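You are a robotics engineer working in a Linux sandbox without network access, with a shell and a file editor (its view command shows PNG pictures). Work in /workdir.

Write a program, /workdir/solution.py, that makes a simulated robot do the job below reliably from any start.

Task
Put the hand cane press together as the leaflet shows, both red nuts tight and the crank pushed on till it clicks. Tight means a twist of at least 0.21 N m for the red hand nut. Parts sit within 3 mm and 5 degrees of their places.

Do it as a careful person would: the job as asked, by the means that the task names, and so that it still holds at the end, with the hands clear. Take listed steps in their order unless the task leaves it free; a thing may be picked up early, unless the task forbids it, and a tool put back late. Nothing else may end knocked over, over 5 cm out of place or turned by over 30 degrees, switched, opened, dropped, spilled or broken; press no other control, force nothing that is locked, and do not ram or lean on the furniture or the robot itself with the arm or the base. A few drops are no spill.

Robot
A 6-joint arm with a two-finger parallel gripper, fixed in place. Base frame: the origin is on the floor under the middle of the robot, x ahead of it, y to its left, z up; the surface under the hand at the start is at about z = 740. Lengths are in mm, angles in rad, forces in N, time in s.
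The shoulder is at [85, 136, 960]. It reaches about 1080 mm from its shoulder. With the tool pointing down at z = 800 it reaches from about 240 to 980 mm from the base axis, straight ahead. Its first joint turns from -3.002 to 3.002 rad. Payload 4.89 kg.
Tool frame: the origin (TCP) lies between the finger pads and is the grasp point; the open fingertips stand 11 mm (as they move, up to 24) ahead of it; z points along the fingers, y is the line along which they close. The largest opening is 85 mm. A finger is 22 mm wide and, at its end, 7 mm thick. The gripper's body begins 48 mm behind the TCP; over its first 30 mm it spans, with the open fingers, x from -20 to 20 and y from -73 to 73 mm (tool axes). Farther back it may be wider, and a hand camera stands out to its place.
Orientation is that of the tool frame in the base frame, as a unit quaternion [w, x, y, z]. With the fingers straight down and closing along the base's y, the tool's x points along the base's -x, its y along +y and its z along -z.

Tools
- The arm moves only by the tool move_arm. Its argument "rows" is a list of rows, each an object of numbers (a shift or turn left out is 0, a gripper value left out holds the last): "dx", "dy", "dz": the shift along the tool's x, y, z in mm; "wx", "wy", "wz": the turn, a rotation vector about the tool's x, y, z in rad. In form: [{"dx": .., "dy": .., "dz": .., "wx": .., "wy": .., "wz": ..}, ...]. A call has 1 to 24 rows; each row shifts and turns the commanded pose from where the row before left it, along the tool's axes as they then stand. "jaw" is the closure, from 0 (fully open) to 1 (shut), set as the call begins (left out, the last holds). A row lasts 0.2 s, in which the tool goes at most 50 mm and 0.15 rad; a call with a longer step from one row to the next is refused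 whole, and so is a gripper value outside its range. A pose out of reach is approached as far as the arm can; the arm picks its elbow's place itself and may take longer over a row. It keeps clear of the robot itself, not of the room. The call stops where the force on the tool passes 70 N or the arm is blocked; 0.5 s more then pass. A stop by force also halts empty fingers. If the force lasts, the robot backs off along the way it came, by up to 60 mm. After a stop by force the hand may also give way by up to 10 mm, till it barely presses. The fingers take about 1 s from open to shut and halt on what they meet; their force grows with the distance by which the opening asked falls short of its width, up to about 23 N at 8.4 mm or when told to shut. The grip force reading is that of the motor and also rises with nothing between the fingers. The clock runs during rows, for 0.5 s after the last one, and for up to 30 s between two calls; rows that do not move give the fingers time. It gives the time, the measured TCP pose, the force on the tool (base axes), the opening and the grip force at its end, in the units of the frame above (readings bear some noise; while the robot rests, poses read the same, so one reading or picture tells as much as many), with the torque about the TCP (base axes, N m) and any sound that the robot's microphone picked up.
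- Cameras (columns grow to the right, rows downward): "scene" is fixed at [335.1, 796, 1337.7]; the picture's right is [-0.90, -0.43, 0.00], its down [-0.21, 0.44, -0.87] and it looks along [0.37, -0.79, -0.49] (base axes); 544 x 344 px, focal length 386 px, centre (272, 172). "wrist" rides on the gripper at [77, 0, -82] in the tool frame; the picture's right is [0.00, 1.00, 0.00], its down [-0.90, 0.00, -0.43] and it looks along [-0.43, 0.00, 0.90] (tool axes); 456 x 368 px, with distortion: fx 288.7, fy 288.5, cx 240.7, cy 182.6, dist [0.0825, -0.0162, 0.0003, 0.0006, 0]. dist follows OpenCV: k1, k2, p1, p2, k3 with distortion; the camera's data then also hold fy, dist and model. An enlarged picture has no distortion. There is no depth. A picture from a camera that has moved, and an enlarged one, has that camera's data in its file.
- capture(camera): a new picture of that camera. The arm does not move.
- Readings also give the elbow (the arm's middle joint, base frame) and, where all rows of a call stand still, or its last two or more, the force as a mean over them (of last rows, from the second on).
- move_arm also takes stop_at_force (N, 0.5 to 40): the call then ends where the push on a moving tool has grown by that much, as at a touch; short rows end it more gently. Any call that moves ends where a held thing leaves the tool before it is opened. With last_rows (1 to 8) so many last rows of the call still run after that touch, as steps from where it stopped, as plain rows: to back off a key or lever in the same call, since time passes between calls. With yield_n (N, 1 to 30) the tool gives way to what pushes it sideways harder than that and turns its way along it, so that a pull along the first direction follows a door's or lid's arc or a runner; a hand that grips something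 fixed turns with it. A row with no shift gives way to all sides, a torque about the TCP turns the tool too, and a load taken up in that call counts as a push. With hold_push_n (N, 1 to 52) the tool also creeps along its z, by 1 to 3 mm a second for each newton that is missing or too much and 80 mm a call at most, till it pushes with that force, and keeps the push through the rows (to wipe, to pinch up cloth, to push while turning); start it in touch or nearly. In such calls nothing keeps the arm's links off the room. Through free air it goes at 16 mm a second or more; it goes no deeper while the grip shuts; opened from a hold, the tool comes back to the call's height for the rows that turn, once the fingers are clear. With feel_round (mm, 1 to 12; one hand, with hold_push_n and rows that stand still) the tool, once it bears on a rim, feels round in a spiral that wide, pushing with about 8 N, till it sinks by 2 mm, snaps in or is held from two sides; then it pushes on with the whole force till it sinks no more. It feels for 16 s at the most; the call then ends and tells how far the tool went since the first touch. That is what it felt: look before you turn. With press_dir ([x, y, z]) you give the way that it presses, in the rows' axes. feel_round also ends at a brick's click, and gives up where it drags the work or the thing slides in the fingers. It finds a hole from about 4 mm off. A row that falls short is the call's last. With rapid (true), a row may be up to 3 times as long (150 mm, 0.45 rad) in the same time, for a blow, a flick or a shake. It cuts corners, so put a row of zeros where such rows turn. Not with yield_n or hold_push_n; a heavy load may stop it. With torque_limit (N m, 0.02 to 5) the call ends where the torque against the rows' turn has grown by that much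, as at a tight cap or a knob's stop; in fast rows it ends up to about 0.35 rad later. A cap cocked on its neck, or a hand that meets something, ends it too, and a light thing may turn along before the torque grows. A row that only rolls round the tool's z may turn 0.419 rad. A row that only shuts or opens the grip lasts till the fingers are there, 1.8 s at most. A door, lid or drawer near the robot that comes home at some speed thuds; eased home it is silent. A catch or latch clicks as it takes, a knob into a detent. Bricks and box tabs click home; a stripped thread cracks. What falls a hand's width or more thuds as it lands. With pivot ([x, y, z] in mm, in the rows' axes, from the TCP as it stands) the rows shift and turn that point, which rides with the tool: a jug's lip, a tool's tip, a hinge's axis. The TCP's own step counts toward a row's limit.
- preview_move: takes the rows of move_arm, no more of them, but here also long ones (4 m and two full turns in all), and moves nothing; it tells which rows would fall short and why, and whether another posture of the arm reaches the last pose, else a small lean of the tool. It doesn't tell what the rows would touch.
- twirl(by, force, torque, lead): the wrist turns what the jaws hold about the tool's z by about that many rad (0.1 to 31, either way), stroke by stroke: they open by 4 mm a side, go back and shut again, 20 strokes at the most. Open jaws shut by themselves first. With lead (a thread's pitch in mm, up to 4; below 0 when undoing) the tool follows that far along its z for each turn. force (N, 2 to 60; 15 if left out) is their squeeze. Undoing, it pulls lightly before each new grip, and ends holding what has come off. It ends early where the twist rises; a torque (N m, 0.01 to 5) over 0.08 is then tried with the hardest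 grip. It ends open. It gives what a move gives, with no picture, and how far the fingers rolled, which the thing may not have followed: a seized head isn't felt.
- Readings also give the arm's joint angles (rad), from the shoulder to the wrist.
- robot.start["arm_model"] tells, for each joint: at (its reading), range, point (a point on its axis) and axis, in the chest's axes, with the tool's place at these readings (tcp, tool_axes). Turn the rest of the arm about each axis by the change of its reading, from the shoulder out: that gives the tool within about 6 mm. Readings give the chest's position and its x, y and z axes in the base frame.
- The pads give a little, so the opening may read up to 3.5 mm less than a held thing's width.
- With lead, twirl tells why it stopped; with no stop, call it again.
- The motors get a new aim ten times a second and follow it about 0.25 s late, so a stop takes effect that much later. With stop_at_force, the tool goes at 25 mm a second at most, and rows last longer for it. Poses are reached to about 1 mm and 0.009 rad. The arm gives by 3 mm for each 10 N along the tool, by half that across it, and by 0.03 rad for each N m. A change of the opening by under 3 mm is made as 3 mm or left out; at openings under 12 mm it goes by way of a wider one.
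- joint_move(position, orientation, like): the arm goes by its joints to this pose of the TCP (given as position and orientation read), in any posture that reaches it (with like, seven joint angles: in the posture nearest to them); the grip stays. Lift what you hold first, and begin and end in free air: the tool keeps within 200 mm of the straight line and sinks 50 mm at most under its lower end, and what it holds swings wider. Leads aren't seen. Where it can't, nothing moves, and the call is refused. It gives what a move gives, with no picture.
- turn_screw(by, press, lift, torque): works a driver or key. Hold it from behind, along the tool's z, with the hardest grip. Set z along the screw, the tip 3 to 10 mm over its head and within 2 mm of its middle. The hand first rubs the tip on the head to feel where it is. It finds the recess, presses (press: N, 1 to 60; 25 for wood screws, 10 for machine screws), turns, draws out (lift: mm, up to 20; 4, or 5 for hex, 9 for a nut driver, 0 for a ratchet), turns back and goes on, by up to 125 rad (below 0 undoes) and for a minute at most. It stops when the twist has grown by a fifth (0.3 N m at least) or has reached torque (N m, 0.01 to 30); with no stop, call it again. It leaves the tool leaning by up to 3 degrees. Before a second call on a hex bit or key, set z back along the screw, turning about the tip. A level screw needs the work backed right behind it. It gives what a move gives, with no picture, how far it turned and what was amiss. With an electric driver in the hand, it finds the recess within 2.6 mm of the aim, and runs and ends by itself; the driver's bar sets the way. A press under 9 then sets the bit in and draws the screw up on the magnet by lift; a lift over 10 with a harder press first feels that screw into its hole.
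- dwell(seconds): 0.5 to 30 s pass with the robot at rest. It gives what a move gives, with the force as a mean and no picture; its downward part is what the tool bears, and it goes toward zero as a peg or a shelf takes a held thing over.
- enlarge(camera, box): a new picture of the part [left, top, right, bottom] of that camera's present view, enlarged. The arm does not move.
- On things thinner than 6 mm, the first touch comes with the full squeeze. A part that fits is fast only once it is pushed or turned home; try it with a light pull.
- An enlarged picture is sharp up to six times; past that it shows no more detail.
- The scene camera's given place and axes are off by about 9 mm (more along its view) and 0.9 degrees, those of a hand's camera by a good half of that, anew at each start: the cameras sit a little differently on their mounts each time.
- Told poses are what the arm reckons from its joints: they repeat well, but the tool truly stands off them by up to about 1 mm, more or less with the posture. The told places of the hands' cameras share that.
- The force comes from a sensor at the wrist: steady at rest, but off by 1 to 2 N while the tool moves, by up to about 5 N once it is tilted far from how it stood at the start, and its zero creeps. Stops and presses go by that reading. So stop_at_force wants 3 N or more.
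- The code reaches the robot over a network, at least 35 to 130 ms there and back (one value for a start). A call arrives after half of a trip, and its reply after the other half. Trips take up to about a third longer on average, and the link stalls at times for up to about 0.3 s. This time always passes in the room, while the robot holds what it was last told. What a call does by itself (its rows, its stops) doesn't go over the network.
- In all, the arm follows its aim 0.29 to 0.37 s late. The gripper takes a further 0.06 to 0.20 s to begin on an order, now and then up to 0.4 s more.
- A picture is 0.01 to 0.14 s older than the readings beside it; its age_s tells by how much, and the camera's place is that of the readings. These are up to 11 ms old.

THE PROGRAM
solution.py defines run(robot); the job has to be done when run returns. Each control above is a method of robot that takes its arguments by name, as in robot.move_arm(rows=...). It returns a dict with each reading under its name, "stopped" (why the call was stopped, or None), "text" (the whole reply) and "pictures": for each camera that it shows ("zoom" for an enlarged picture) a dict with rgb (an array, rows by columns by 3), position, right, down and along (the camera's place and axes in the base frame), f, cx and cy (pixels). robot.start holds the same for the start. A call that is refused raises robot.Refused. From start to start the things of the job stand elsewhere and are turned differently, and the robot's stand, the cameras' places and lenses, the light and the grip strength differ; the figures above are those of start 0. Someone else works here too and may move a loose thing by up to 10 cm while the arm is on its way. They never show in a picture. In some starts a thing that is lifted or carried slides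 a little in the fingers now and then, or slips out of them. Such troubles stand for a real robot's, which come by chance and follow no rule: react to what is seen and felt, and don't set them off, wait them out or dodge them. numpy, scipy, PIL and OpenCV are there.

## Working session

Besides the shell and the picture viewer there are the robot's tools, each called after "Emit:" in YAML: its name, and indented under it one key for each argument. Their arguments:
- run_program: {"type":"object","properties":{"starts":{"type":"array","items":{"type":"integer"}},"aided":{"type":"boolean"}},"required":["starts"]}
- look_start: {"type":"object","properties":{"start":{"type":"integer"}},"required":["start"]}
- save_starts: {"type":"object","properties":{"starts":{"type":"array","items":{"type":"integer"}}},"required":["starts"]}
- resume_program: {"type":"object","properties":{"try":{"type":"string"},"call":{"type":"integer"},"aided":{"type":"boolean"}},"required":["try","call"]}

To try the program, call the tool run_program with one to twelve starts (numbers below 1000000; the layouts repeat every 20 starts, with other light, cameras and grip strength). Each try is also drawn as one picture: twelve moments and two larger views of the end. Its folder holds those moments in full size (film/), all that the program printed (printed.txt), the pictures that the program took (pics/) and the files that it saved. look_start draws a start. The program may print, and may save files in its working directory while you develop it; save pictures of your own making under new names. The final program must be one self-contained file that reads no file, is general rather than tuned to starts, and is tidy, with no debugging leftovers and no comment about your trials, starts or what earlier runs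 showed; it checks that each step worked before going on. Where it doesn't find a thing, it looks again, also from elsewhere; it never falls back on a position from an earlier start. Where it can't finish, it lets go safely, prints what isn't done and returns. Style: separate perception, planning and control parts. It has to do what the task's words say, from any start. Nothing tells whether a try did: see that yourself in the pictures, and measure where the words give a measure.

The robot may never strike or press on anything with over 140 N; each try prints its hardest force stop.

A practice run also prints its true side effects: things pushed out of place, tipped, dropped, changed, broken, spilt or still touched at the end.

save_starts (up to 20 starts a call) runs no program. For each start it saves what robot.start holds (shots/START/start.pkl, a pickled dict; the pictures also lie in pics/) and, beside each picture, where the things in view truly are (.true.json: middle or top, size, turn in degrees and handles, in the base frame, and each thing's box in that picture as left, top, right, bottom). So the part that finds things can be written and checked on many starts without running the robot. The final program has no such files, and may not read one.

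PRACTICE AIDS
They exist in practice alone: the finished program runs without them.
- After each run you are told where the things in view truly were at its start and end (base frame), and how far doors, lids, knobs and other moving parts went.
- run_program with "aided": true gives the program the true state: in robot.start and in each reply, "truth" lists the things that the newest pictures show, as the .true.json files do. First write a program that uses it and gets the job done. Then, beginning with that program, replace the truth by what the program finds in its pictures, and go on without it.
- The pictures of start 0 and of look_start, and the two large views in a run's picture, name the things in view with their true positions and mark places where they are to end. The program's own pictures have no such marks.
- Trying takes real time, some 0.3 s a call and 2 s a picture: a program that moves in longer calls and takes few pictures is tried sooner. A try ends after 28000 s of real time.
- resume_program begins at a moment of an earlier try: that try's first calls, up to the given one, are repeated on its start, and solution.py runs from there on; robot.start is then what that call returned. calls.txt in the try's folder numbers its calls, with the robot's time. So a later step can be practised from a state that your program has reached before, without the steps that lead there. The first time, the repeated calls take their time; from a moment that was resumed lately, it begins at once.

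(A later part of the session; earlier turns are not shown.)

View /workdir/v/s0_scene.png

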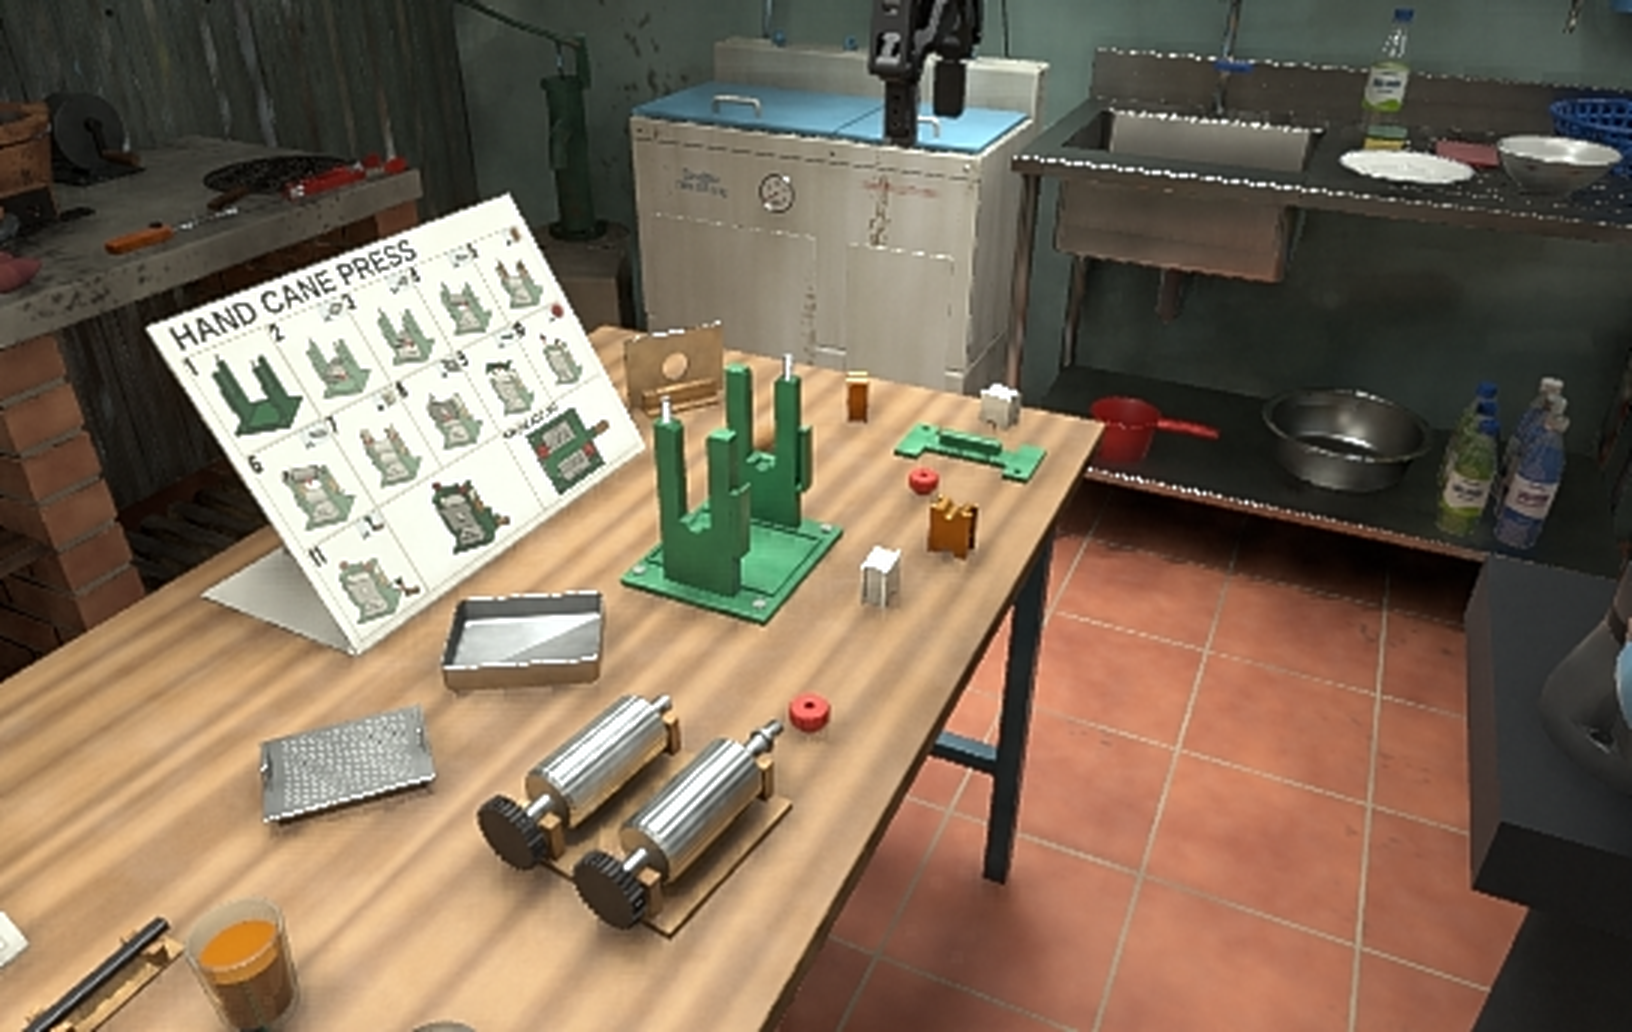

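View /workdir/v/all_wrist_0.png

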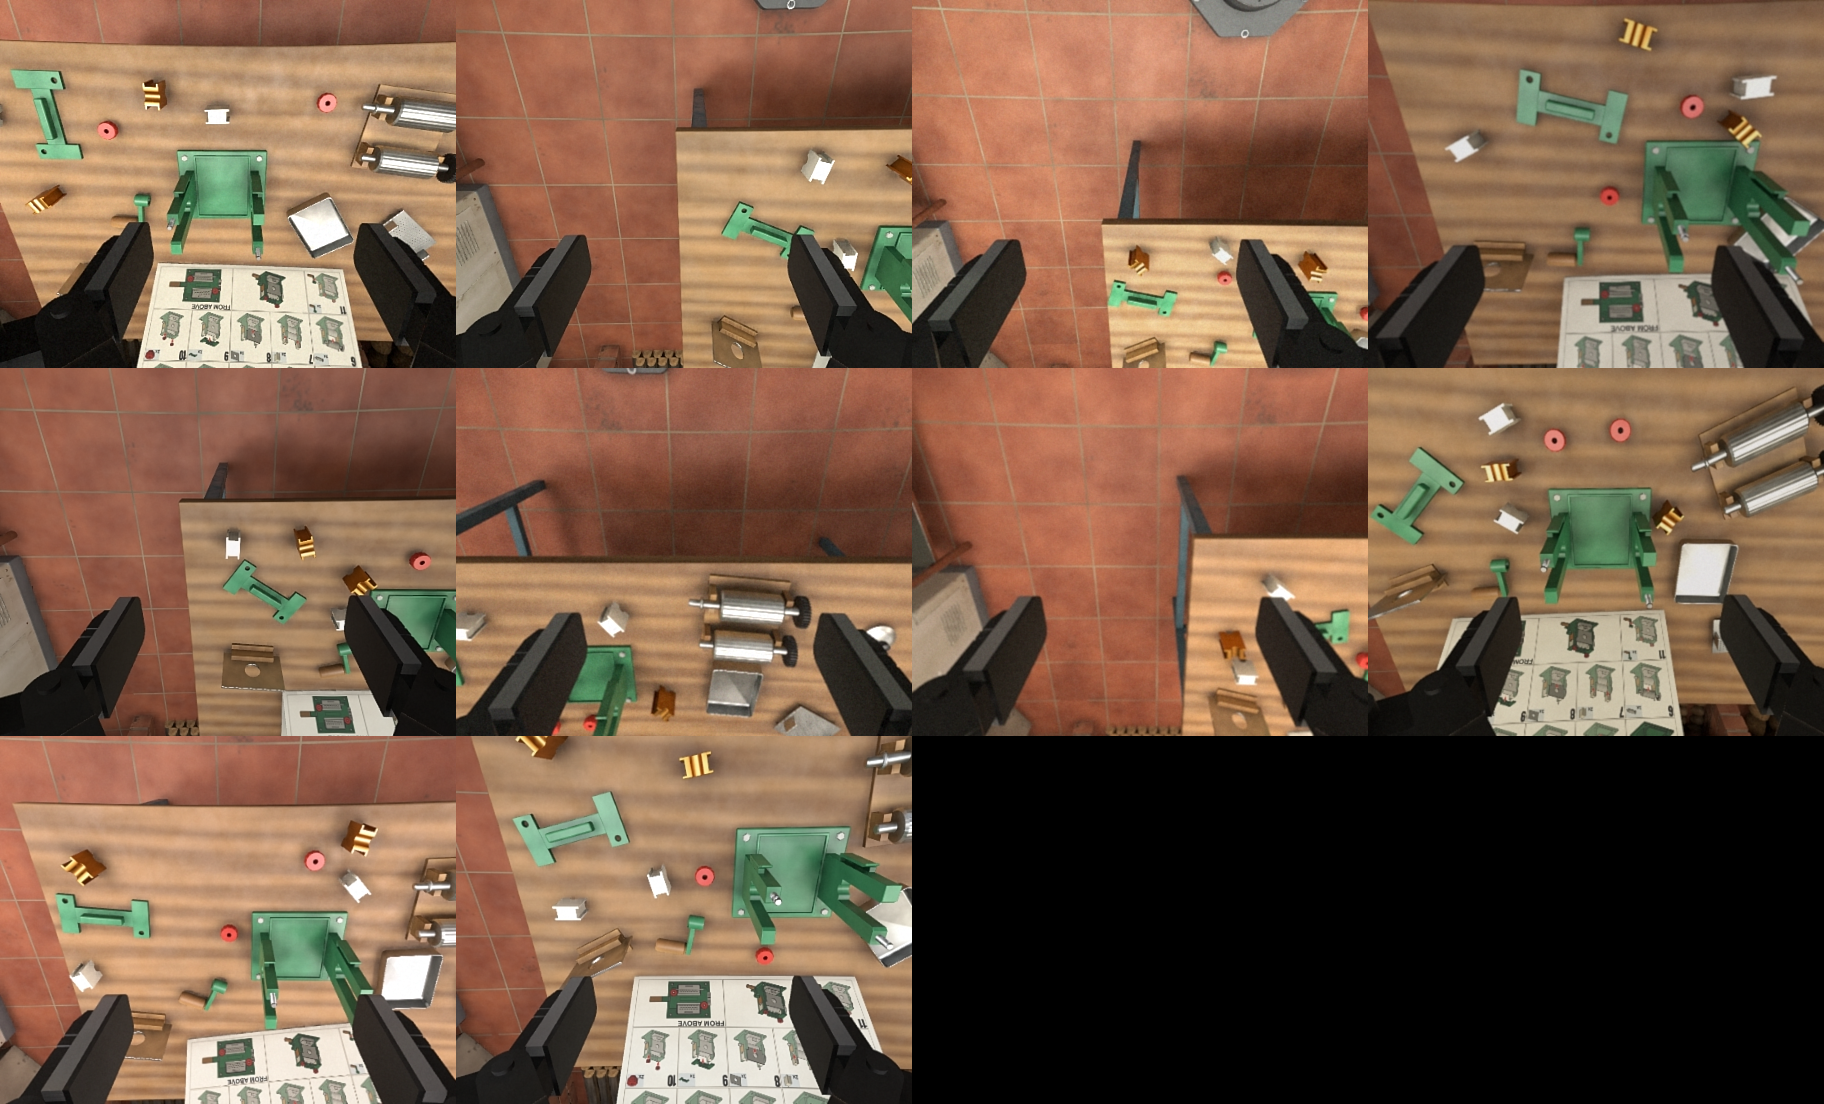

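View /workdir/v/all_scene_0.png

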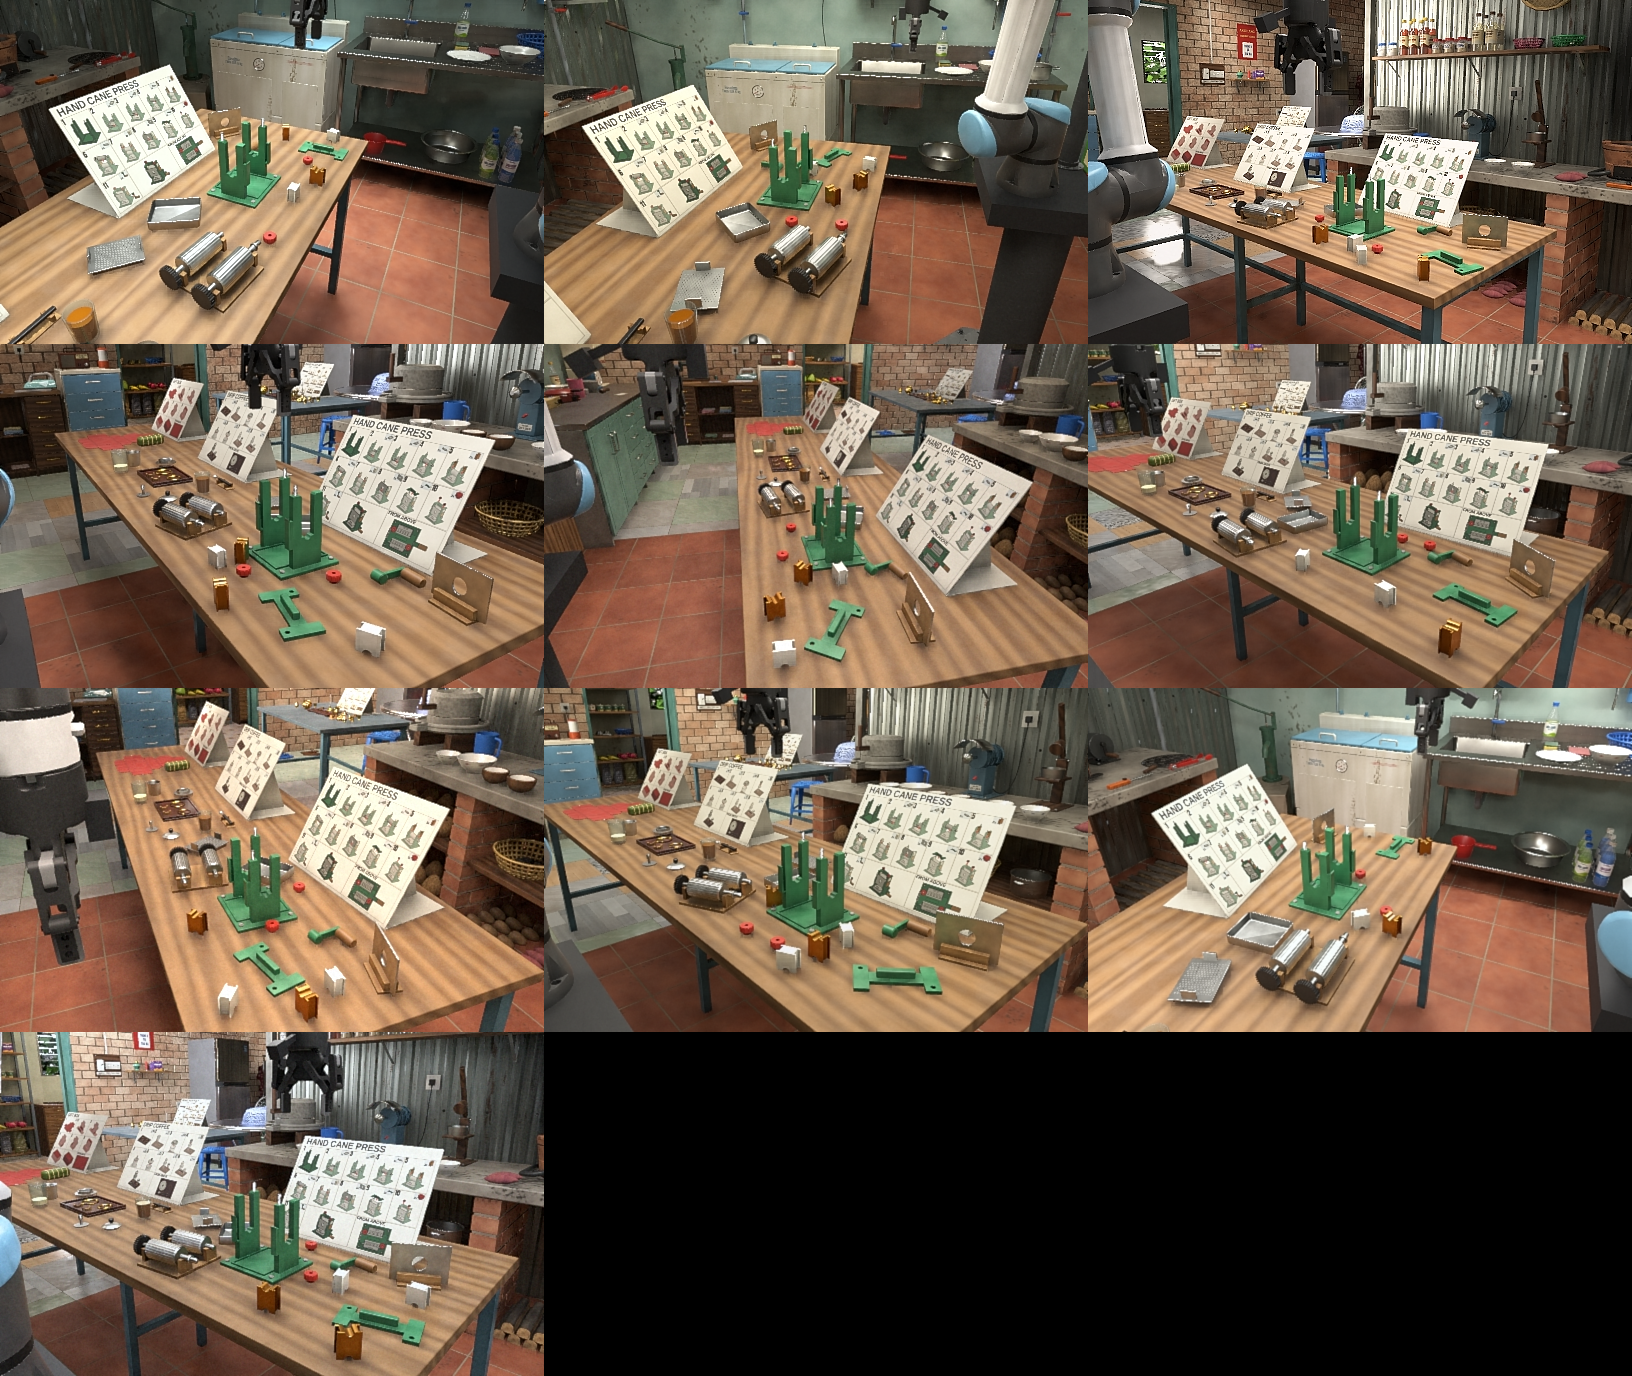

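```bash
cd /workdir && python3 -c "
import pickle,json
for s in range(20):
    d=pickle.load(open(f'shots/{s}/start.pkl','rb'))
    print('==',s,d['position'],d['orientation'],d['joint angles'],d['chest position'], d['chest axes'][0])
    w=d['pictures']['wrist']; sc=d['pictures']['scene']
    print('  wrist',w['position'],w['along'],w['right'],w['f'],w['cx'],w['cy'],w['dist'],w['rgb'].shape,'scene',sc['position'],sc['f'],sc['rgb'].shape, sc.get('dist'))
    T={}
    for c in ('scene','wrist'):
        for t in json.load(open(f'shots/{s}/pics/000_{c}.true.json'))['things']:
            T[(t['name'],tuple(t['centre']))]=t
    print('  ',' | '.join(f\"{k[0]} {[int(a) for a in k[1]]} {t['yaw']:.0f}\" for k,t in sorted(T.items())))
"
```

```text
== 0 [608.0, 36.5, 1173.2] [0.0, 0.0, 1.0, 0.0] [-0.18, 0.099, 0.0, 1.389, 1.489, 1.571, -0.18] [-0.1, -0.1, 959.8] [1.0, -0.0002, 0.0]
  wrist [ 530.5   36.7 1255.3] [ 0.4298 -0.001  -0.903 ] [ 1.4e-03  1.0e+00 -5.0e-04] 288.7 240.7 182.6 [ 0.0825 -0.0162  0.0003  0.0006  0.    ] (368, 456, 3) scene [ 335.1  796.  1337.7] 386.4 (344, 544, 3) None
   bronze bearing [612, -110, 765] -92 | bronze bearing [809, -340, 765] 25 | feed guard [1018, -278, 789] -126 | hand crank [844, -194, 752] -145 | juice pan [879, 195, 753] -59 | juice sieve [908, 368, 758] -42 | long-shaft roller [641, 319, 780] 172 | nylon bearing [644, -9, 760] 1 | nylon bearing [653, -394, 760] 71 | red hand nut [627, 176, 750] -70 | red hand nut [676, -205, 750] -8 | short-shaft roller [726, 319, 780] 172 | top bridge [658, -303, 752] 180
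== 1 [393.7, -317.7, 1100.1] [0.0, 0.0, 1.0, 0.0] [-1.056, -0.115, 0.0, 1.789, 1.672, 1.571, -1.056] [-0.1, 0.0, 960.0] [1.0, 0.0, 0.0]
  wrist [ 316.1 -317.5 1182.2] [ 0.4308  0.0019 -0.9025] [-0.0017  1.      0.0013] 288.7 240.7 182.6 [ 0.0825 -0.0162  0.0003  0.0006  0.    ] (368, 456, 3) scene [ 380. 1058. 1290.] 399.0 (344, 544, 3) None
   bronze bearing [503, 14, 765] -38 | bronze bearing [563, 121, 765] 55 | feed guard [895, -233, 789] -123 | hand crank [803, -77, 752] -145 | juice pan [759, 285, 753] -132 | juice sieve [744, 528, 758] 19 | long-shaft roller [523, 407, 780] 162 | nylon bearing [492, -126, 760] -103 | nylon bearing [668, -48, 760] 92 | red hand nut [516, 240, 750] -13 | red hand nut [640, 254, 750] -135 | short-shaft roller [606, 392, 780] 162 | top bridge [631, -185, 752] -114
== 2 [326.5, -351.3, 1174.1] [0.0, 0.001, 1.0, 0.0] [-1.23, -0.166, 0.0, 1.642, 1.477, 1.571, -1.229] [0.1, 0.2, 960.1] [1.0, -0.0002, 0.0]
  wrist [ 248.6 -350.9 1256.1] [ 4.318e-01 -7.000e-04 -9.020e-01] [ 3.e-04  1.e+00 -6.e-04] 288.7 240.7 182.6 [ 0.0825 -0.0162  0.0003  0.0006  0.    ] (368, 456, 3) scene [-204.5 -965.5 1172. ] 472.6 (344, 544, 3) None
   bronze bearing [663, -370, 765] -47 | bronze bearing [675, -5, 765] 78 | feed guard [969, -363, 789] -62 | hand crank [966, -200, 752] -154 | juice pan [952, 171, 753] 68 | juice sieve [880, 399, 758] -152 | long-shaft roller [666, 274, 780] -172 | nylon bearing [639, -197, 760] 138 | nylon bearing [695, -122, 760] 92 | red hand nut [721, -180, 750] -51 | red hand nut [819, 156, 750] -68 | short-shaft roller [747, 298, 780] -172 | top bridge [793, -365, 752] 76
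== 3 [558.4, -47.9, 1100.2] [0.0, 0.001, 1.0, 0.0] [-0.367, -0.017, 0.0, 1.696, 1.679, 1.571, -0.367] [-0.2, -0.1, 960.0] [1.0, 0.0, 0.0]
  wrist [ 480.9  -47.6 1182.3] [ 0.4303  0.0015 -0.9026] [-2.0e-04  1.0e+00  1.5e-03] 288.7 240.7 182.6 [ 0.0825 -0.0162  0.0003  0.0006  0.    ] (368, 456, 3) scene [ 170.8 -718.5 1200.6] 472.6 (344, 544, 3) None
   bronze bearing [474, -12, 765] -16 | bronze bearing [592, 136, 765] 139 | feed guard [830, -245, 789] -93 | hand crank [810, -120, 752] -142 | juice pan [776, 233, 753] -123 | juice sieve [850, 418, 758] 73 | long-shaft roller [541, 376, 780] -165 | nylon bearing [536, 144, 760] 6 | nylon bearing [618, -254, 760] -152 | red hand nut [563, 71, 750] -124 | red hand nut [706, -45, 750] 143 | short-shaft roller [619, 410, 780] -165 | top bridge [566, -101, 752] 77
== 4 [481.5, -240.3, 1140.3] [-0.001, 0.0, 1.0, -0.001] [-0.796, -0.061, 0.0, 1.635, 1.576, 1.573, -0.796] [0.0, 0.0, 960.1] [1.0, -0.0002, 0.0]
  wrist [ 404.  -239.9 1222.5] [ 0.4298 -0.001  -0.903 ] [-7.0e-04  1.0e+00 -1.5e-03] 288.7 240.7 182.6 [ 0.0825 -0.0162  0.0003  0.0006  0.    ] (368, 456, 3) scene [ 565.5 -718.2 1256.2] 359.9 (344, 544, 3) None
   bronze bearing [606, -131, 765] 104 | bronze bearing [686, -25, 765] -132 | feed guard [882, -219, 789] -95 | hand crank [891, -40, 752] -124 | juice pan [883, 268, 753] 157 | juice sieve [887, 471, 758] -92 | long-shaft roller [651, 399, 780] -171 | nylon bearing [610, -255, 760] -93 | nylon bearing [772, -39, 760] -173 | red hand nut [649, 80, 750] -75 | red hand nut [694, 232, 750] -65 | short-shaft roller [732, 425, 780] -171 | top bridge [724, -194, 752] -126
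== 5 [384.0, 205.6, 1083.5] [0.001, -0.001, 1.0, 0.0] [0.209, -0.312, 0.0, 1.983, 1.672, 1.571, 0.208] [0.1, -0.0, 960.2] [1.0, 0.0, 0.0]
  wrist [ 306.1  205.9 1165.3] [ 4.301e-01  1.000e-04 -9.028e-01] [-2.e-04  1.e+00 -1.e-04] 288.7 240.7 182.6 [ 0.0825 -0.0162  0.0003  0.0006  0.    ] (368, 456, 3) scene [  44.6 -664.4 1217. ] 436.9 (344, 544, 3) None
   bronze bearing [604, -363, 765] -84 | bronze bearing [846, 138, 765] 143 | feed guard [911, -371, 789] -117 | hand crank [894, -185, 752] -156 | juice pan [820, 276, 753] 84 | juice sieve [935, 439, 758] 145 | long-shaft roller [599, 284, 780] 174 | nylon bearing [638, 62, 760] 124 | nylon bearing [648, -184, 760] -8 | red hand nut [920, -20, 750] -147 | red hand nut [930, -102, 750] -79 | roller cradle [640, 286, 760] -96 | short-shaft roller [684, 289, 780] 174 | top bridge [763, -322, 752] 85
== 6 [419.2, -469.3, 1108.9] [0.0, 0.0, 1.0, 0.0] [-1.147, 0.199, 0.0, 1.436, 1.637, 1.571, -1.147] [0.1, 0.1, 960.0] [1.0, -0.0002, 0.0]
  wrist [ 341.5 -468.9 1191. ] [ 4.304e-01  5.000e-04 -9.026e-01] [-1.4e-03  1.0e+00 -2.0e-04] 288.7 240.7 182.6 [ 0.0825 -0.0162  0.0003  0.0006  0.    ] (368, 456, 3) scene [ 454.1 -895.7 1351.9] 467.6 (344, 544, 3) None
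   bronze bearing [636, 8, 765] -137 | bronze bearing [749, -319, 765] 6 | feed guard [929, -291, 789] -105 | hand crank [894, -153, 752] -131 | juice pan [882, 200, 753] -147 | juice sieve [775, 445, 758] 120 | long-shaft roller [656, 260, 780] 173 | nylon bearing [626, -255, 760] -39 | nylon bearing [824, -286, 760] 179 | red hand nut [792, -56, 750] 37 | red hand nut [926, 83, 750] -112 | short-shaft roller [741, 262, 780] 173 | top bridge [732, -179, 752] -78
== 7 [529.4, 11.1, 1129.1] [0.0, 0.001, 1.0, 0.0] [-0.265, -0.099, 0.0, 1.7, 1.6, 1.571, -0.265] [-0.1, 0.0, 959.9] [1.0, -0.0002, 0.0]
  wrist [ 451.6   11.4 1211.3] [ 4.295e-01 -1.000e-04 -9.031e-01] [1.7e-03 1.0e+00 6.0e-04] 288.7 240.7 182.6 [ 0.0825 -0.0162  0.0003  0.0006  0.    ] (368, 456, 3) scene [  42.9 -701.  1201.6] 430.8 (344, 544, 3) None
   bronze bearing [532, -151, 765] 5 | bronze bearing [609, 105, 765] -126 | feed guard [742, -344, 789] -69 | hand crank [732, -212, 752] -136 | juice pan [721, 181, 753] -92 | juice sieve [869, 277, 758] -174 | long-shaft roller [491, 216, 780] -155 | nylon bearing [464, -142, 760] 27 | nylon bearing [610, -150, 760] 146 | red hand nut [478, 27, 750] -94 | red hand nut [491, -70, 750] 174 | roller cradle [527, 238, 760] -65 | short-shaft roller [562, 262, 780] -155 | top bridge [583, -301, 752] 135
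== 8 [579.4, -157.6, 1142.0] [-0.001, 0.0, 1.0, 0.0] [-0.543, 0.082, 0.0, 1.487, 1.567, 1.571, -0.545] [0.0, 0.2, 959.9] [1.0, -0.0002, 0.0]
  wrist [ 502.4 -157.7 1224. ] [ 0.4296  0.0014 -0.903 ] [-1.7e-03  1.0e+00  7.0e-04] 288.7 240.7 182.6 [ 0.0825 -0.0162  0.0003  0.0006  0.    ] (368, 456, 3) scene [ 343.4  747.6 1348.1] 405.7 (344, 544, 3) None
   bronze bearing [584, 17, 765] 77 | bronze bearing [628, -404, 765] -52 | feed guard [977, -371, 789] -98 | hand crank [891, -239, 752] -163 | juice pan [855, 157, 753] -86 | juice sieve [876, 326, 758] 21 | long-shaft roller [655, 202, 780] -179 | nylon bearing [661, 25, 760] -48 | nylon bearing [841, -454, 760] 111 | red hand nut [621, -41, 750] -96 | red hand nut [754, -182, 750] -96 | short-shaft roller [738, 216, 780] -179 | top bridge [725, -402, 752] -95
== 9 [635.5, -3.1, 1116.7] [0.0, 0.0, 1.0, 0.0] [-0.241, 0.161, 0.0, 1.463, 1.623, 1.571, -0.239] [-0.0, 0.2, 960.1] [1.0, 0.0, 0.0]
  wrist [ 558.    -2.6 1198.5] [ 4.291e-01 -5.000e-04 -9.033e-01] [ 5.e-04  1.e+00 -4.e-04] 288.7 240.7 182.6 [ 0.0825 -0.0162  0.0003  0.0006  0.    ] (368, 456, 3) scene [ -32.7 -507.8 1163.7] 439.0 (344, 544, 3) None
   bronze bearing [506, -194, 765] -137 | bronze bearing [534, -1, 765] -169 | feed guard [831, -171, 789] -62 | guard stand [831, -171, 753] -62 | hand crank [795, -32, 752] -150 | juice pan [780, 332, 753] 129 | juice sieve [803, 496, 758] -35 | long-shaft roller [524, 305, 780] -173 | nylon bearing [694, -61, 760] 104 | nylon bearing [742, -209, 760] 180 | red hand nut [688, 12, 750] -23 | red hand nut [840, 123, 750] 83 | short-shaft roller [606, 328, 780] -173 | top bridge [620, -189, 752] -75
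== 10 [607.3, 167.2, 1130.0] [0.0, 0.0, 1.0, 0.0] [0.061, 0.152, 0.0, 1.438, 1.59, 1.571, 0.061] [0.1, -0.0, 960.0] [1.0, -0.0002, 0.0]
  wrist [ 529.7  167.7 1212.3] [ 4.305e-01  7.000e-04 -9.026e-01] [-1.e-03  1.e+00  2.e-04] 288.7 240.7 182.6 [ 0.0825 -0.0162  0.0003  0.0006  0.    ] (368, 456, 3) scene [ 552.5  859.8 1201.3] 362.2 (344, 544, 3) None
   bronze bearing [460, -397, 765] 148 | bronze bearing [618, -269, 765] -2 | feed guard [779, -373, 789] -83 | hand crank [766, -234, 752] -130 | juice pan [766, 181, 753] 94 | juice sieve [628, 348, 758] 174 | long-shaft roller [562, 156, 780] -173 | nylon bearing [504, -244, 760] -154 | nylon bearing [632, -170, 760] -109 | red hand nut [509, 14, 750] -80 | red hand nut [513, -58, 750] 157 | roller cradle [602, 166, 760] -83 | short-shaft roller [643, 179, 780] -173 | top bridge [601, -389, 752] 155
== 11 [35.8, 605.0, 1092.9] [0.0, 0.0, 1.0, 0.0] [1.388, 0.239, 0.0, 1.429, 1.669, 1.571, 1.388] [0.1, -0.1, 959.9] [1.0, 0.0, 0.0]
  wrist [ -41.5  605.2 1175. ] [ 4.294e-01 -4.000e-04 -9.031e-01] [-3.e-04  1.e+00 -5.e-04] 288.7 240.7 182.6 [ 0.0825 -0.0162  0.0003  0.0006  0.    ] (368, 456, 3) scene [ 145.5 1324.6 1362.4] 397.8 (344, 544, 3) None
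   bronze bearing [305, 740, 765] 44 | bronze bearing [494, 589, 765] 89 | feed guard [258, 672, 789] 154 | guard stand [258, 672, 753] 154 | hand crank [384, 607, 752] 62 | juice pan [646, 288, 753] 93 | juice sieve [806, 215, 758] -62 | long-shaft roller [867, 436, 780] 45 | nylon bearing [319, 826, 760] -74 | nylon bearing [599, 710, 760] -47 | red hand nut [649, 647, 750] -68 | red hand nut [923, 477, 750] 107 | short-shaft roller [816, 368, 780] 45 | top bridge [420, 806, 752] 35
== 12 [382.1, -368.7, 1135.0] [0.0, 0.0, 1.0, -0.001] [-1.129, -0.051, 0.0, 1.641, 1.59, 1.571, -1.129] [-0.1, 0.0, 960.1] [1.0, 0.0, 0.0]
  wrist [ 304.6 -368.2 1217.3] [ 0.4317 -0.002  -0.902 ] [ 8.0e-04  1.0e+00 -1.8e-03] 288.7 240.7 182.6 [ 0.0825 -0.0162  0.0003  0.0006  0.    ] (368, 456, 3) scene [   7.2  792.2 1253.1] 466.9 (344, 544, 3) None
   bronze bearing [627, -98, 765] 168 | bronze bearing [683, -151, 765] -67 | feed guard [834, -291, 789] -97 | hand crank [802, -158, 752] -130 | juice pan [765, 265, 753] 23 | juice sieve [747, 485, 758] 110 | long-shaft roller [538, 257, 780] 165 | nylon bearing [542, -205, 760] 2 | nylon bearing [561, -122, 760] -163 | red hand nut [487, -181, 750] -138 | red hand nut [513, -5, 750] 160 | short-shaft roller [622, 248, 780] 165 | top bridge [636, -274, 752] 96
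== 13 [548.2, -298.4, 1102.0] [0.0, 0.0, 1.0, 0.0] [-0.785, 0.155, 0.0, 1.506, 1.662, 1.571, -0.785] [-0.0, -0.1, 960.2] [1.0, -0.0002, 0.0]
  wrist [ 470.6 -298.2 1184.1] [ 4.310e-01 -7.000e-04 -9.024e-01] [-1.e-04  1.e+00 -9.e-04] 288.7 240.7 182.6 [ 0.0825 -0.0162  0.0003  0.0006  0.    ] (368, 456, 3) scene [  51.3  823.3 1275.5] 438.8 (344, 544, 3) None
   bronze bearing [589, 117, 765] 113 | bronze bearing [595, 0, 765] 66 | feed guard [810, -243, 789] -66 | guard stand [810, -243, 753] -66 | hand crank [715, -79, 752] -162 | juice pan [763, 287, 753] -172 | juice sieve [859, 533, 758] -83 | long-shaft roller [522, 393, 780] -175 | nylon bearing [611, -88, 760] 10 | nylon bearing [652, -194, 760] -35 | red hand nut [527, -57, 750] 34 | red hand nut [810, 137, 750] 118 | short-shaft roller [604, 413, 780] -175 | top bridge [545, -217, 752] 81
== 14 [457.6, 220.8, 1134.0] [0.0, 0.0, 1.0, 0.0] [0.208, -0.136, 0.0, 1.719, 1.585, 1.571, 0.208] [0.1, -0.0, 960.2] [1.0, 0.0, 0.0]
  wrist [ 379.8  220.9 1216. ] [ 4.329e-01 -5.000e-04 -9.014e-01] [-9.0e-04  1.0e+00 -1.1e-03] 288.7 240.7 182.6 [ 0.0825 -0.0162  0.0003  0.0006  0.    ] (368, 456, 3) scene [ 610.8 -753.1 1235.9] 383.4 (344, 544, 3) None
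   bronze bearing [640, -176, 765] -98 | bronze bearing [964, 195, 765] 162 | feed guard [968, -212, 789] -81 | hand crank [906, -75, 752] -104 | juice pan [916, 334, 753] -80 | juice sieve [1008, 486, 758] -100 | long-shaft roller [688, 416, 780] 172 | nylon bearing [645, -243, 760] 61 | nylon bearing [796, -41, 760] 155 | red hand nut [679, 90, 750] 118 | red hand nut [736, -56, 750] -5 | short-shaft roller [773, 417, 780] 172 | top bridge [751, -191, 752] -94
== 15 [560.7, -170.2, 1137.2] [0.0, -0.001, 1.0, 0.0] [-0.585, 0.047, 0.0, 1.538, 1.583, 1.571, -0.585] [-0.1, 0.3, 959.8] [1.0, -0.0002, 0.0]
  wrist [ 483.2 -170.2 1219.3] [ 4.289e-01  6.000e-04 -9.033e-01] [5.e-04 1.e+00 9.e-04] 288.7 240.7 182.6 [ 0.0825 -0.0162  0.0003  0.0006  0.    ] (368, 456, 3) scene [ 479.2  967.  1216.8] 417.7 (344, 544, 3) None
   bronze bearing [653, -6, 765] -66 | bronze bearing [715, -93, 765] -104 | feed guard [941, -232, 789] -74 | hand crank [959, -106, 752] -148 | juice pan [983, 463, 753] -154 | juice sieve [988, 114, 758] -176 | long-shaft roller [683, 297, 780] 178 | nylon bearing [734, 73, 760] -171 | nylon bearing [832, -127, 760] -120 | red hand nut [679, 112, 750] -139 | red hand nut [820, -36, 750] 142 | short-shaft roller [768, 306, 780] 178 | top bridge [733, -265, 752] 25
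== 16 [457.1, 283.0, 1113.1] [0.001, 0.0, 1.0, 0.0] [0.34, -0.052, 0.0, 1.698, 1.648, 1.571, 0.342] [0.1, 0.0, 960.0] [1.0, -0.0002, 0.0]
  wrist [ 379.5  283.3 1195.2] [ 4.328e-01 -8.000e-04 -9.015e-01] [ 1.e-03  1.e+00 -4.e-04] 288.7 240.7 182.6 [ 0.0825 -0.0162  0.0003  0.0006  0.    ] (368, 456, 3) scene [ 305.5  843.4 1300.5] 416.0 (344, 544, 3) None
   bronze bearing [555, -94, 765] 51 | bronze bearing [853, -25, 765] 136 | feed guard [795, -321, 789] -56 | hand crank [830, -199, 752] -149 | juice pan [799, 214, 753] -86 | juice sieve [827, 390, 758] -7 | long-shaft roller [574, 257, 780] -170 | nylon bearing [530, -365, 760] -8 | nylon bearing [638, -148, 760] 101 | red hand nut [820, -114, 750] -127 | red hand nut [856, 41, 750] 168 | roller cradle [614, 270, 760] -80 | short-shaft roller [655, 284, 780] -170 | top bridge [633, -291, 752] 116
== 17 [560.2, 27.2, 1106.4] [0.001, 0.0, 1.0, 0.0] [-0.216, -0.019, 0.0, 1.682, 1.665, 1.571, -0.216] [-0.0, 0.0, 959.9] [1.0, 0.0, 0.0]
  wrist [ 482.5   27.3 1188.4] [ 4.315e-01  3.000e-04 -9.021e-01] [6.e-04 1.e+00 7.e-04] 288.7 240.7 182.6 [ 0.0825 -0.0162  0.0003  0.0006  0.    ] (368, 456, 3) scene [ 197.5 1062.2 1400.2] 472.6 (344, 544, 3) None
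   bronze bearing [643, -16, 765] -18 | bronze bearing [948, -72, 765] -69 | feed guard [902, -408, 789] -55 | hand crank [889, -205, 752] -132 | juice pan [897, 107, 753] 66 | juice sieve [998, 320, 758] 138 | long-shaft roller [640, 239, 780] -164 | nylon bearing [567, -346, 760] -13 | nylon bearing [636, -455, 760] 12 | red hand nut [636, -123, 750] -148 | red hand nut [780, 105, 750] 82 | roller cradle [678, 255, 760] -74 | short-shaft roller [717, 273, 780] -164 | top bridge [760, -350, 752] -75
== 18 [619.6, -82.0, 1157.7] [0.0, -0.001, 1.0, 0.0] [-0.386, 0.136, 0.0, 1.386, 1.522, 1.571, -0.386] [-0.0, 0.1, 960.0] [1.0, 0.0004, 0.0]
  wrist [ 541.8  -82.1 1239.6] [ 0.428   0.0023 -0.9038] [-0.0013  1.      0.0019] 288.7 240.7 182.6 [ 0.0825 -0.0162  0.0003  0.0006  0.    ] (368, 456, 3) scene [1430.5 1160.  1497.3] 472.6 (344, 544, 3) None
   bronze bearing [584, -160, 765] -146 | bronze bearing [842, -112, 765] 49 | cane press leaflet [436, -62, 873] 90 | feed guard [609, 105, 789] 112 | guard stand [609, 105, 753] 112 | hand crank [662, -45, 752] 62 | juice pan [563, -388, 753] 62 | juice sieve [642, -581, 758] -165 | long-shaft roller [847, -375, 780] 9 | nylon bearing [688, 107, 760] -63 | nylon bearing [873, 112, 760] -35 | red hand nut [602, -258, 750] -76 | red hand nut [915, -178, 750] -132 | short-shaft roller [766, -401, 780] 9 | top bridge [784, 7, 752] -100
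== 19 [520.9, 92.4, 1150.1] [0.001, 0.0, 1.0, 0.001] [-0.093, -0.099, 0.0, 1.648, 1.55, 1.569, -0.093] [0.1, 0.3, 960.0] [1.0, -0.0002, 0.0]
  wrist [ 443.1   92.1 1231.9] [ 0.4325  0.0017 -0.9016] [3.e-04 1.e+00 2.e-03] 288.7 240.7 182.6 [ 0.0825 -0.0162  0.0003  0.0006  0.    ] (368, 456, 3) scene [ 478.3 -685.1 1316.4] 379.1 (344, 544, 3) None
   bronze bearing [560, 59, 765] -156 | bronze bearing [764, -272, 765] -25 | feed guard [838, -205, 789] -88 | hand crank [835, -71, 752] -106 | juice pan [843, 289, 753] 5 | juice sieve [825, 468, 758] -71 | long-shaft roller [574, 332, 780] 169 | nylon bearing [535, -58, 760] -20 | nylon bearing [938, -183, 760] -37 | red hand nut [621, 103, 750] 145 | red hand nut [708, 203, 750] -88 | short-shaft roller [659, 328, 780] 169 | top bridge [651, -156, 752] 93
```

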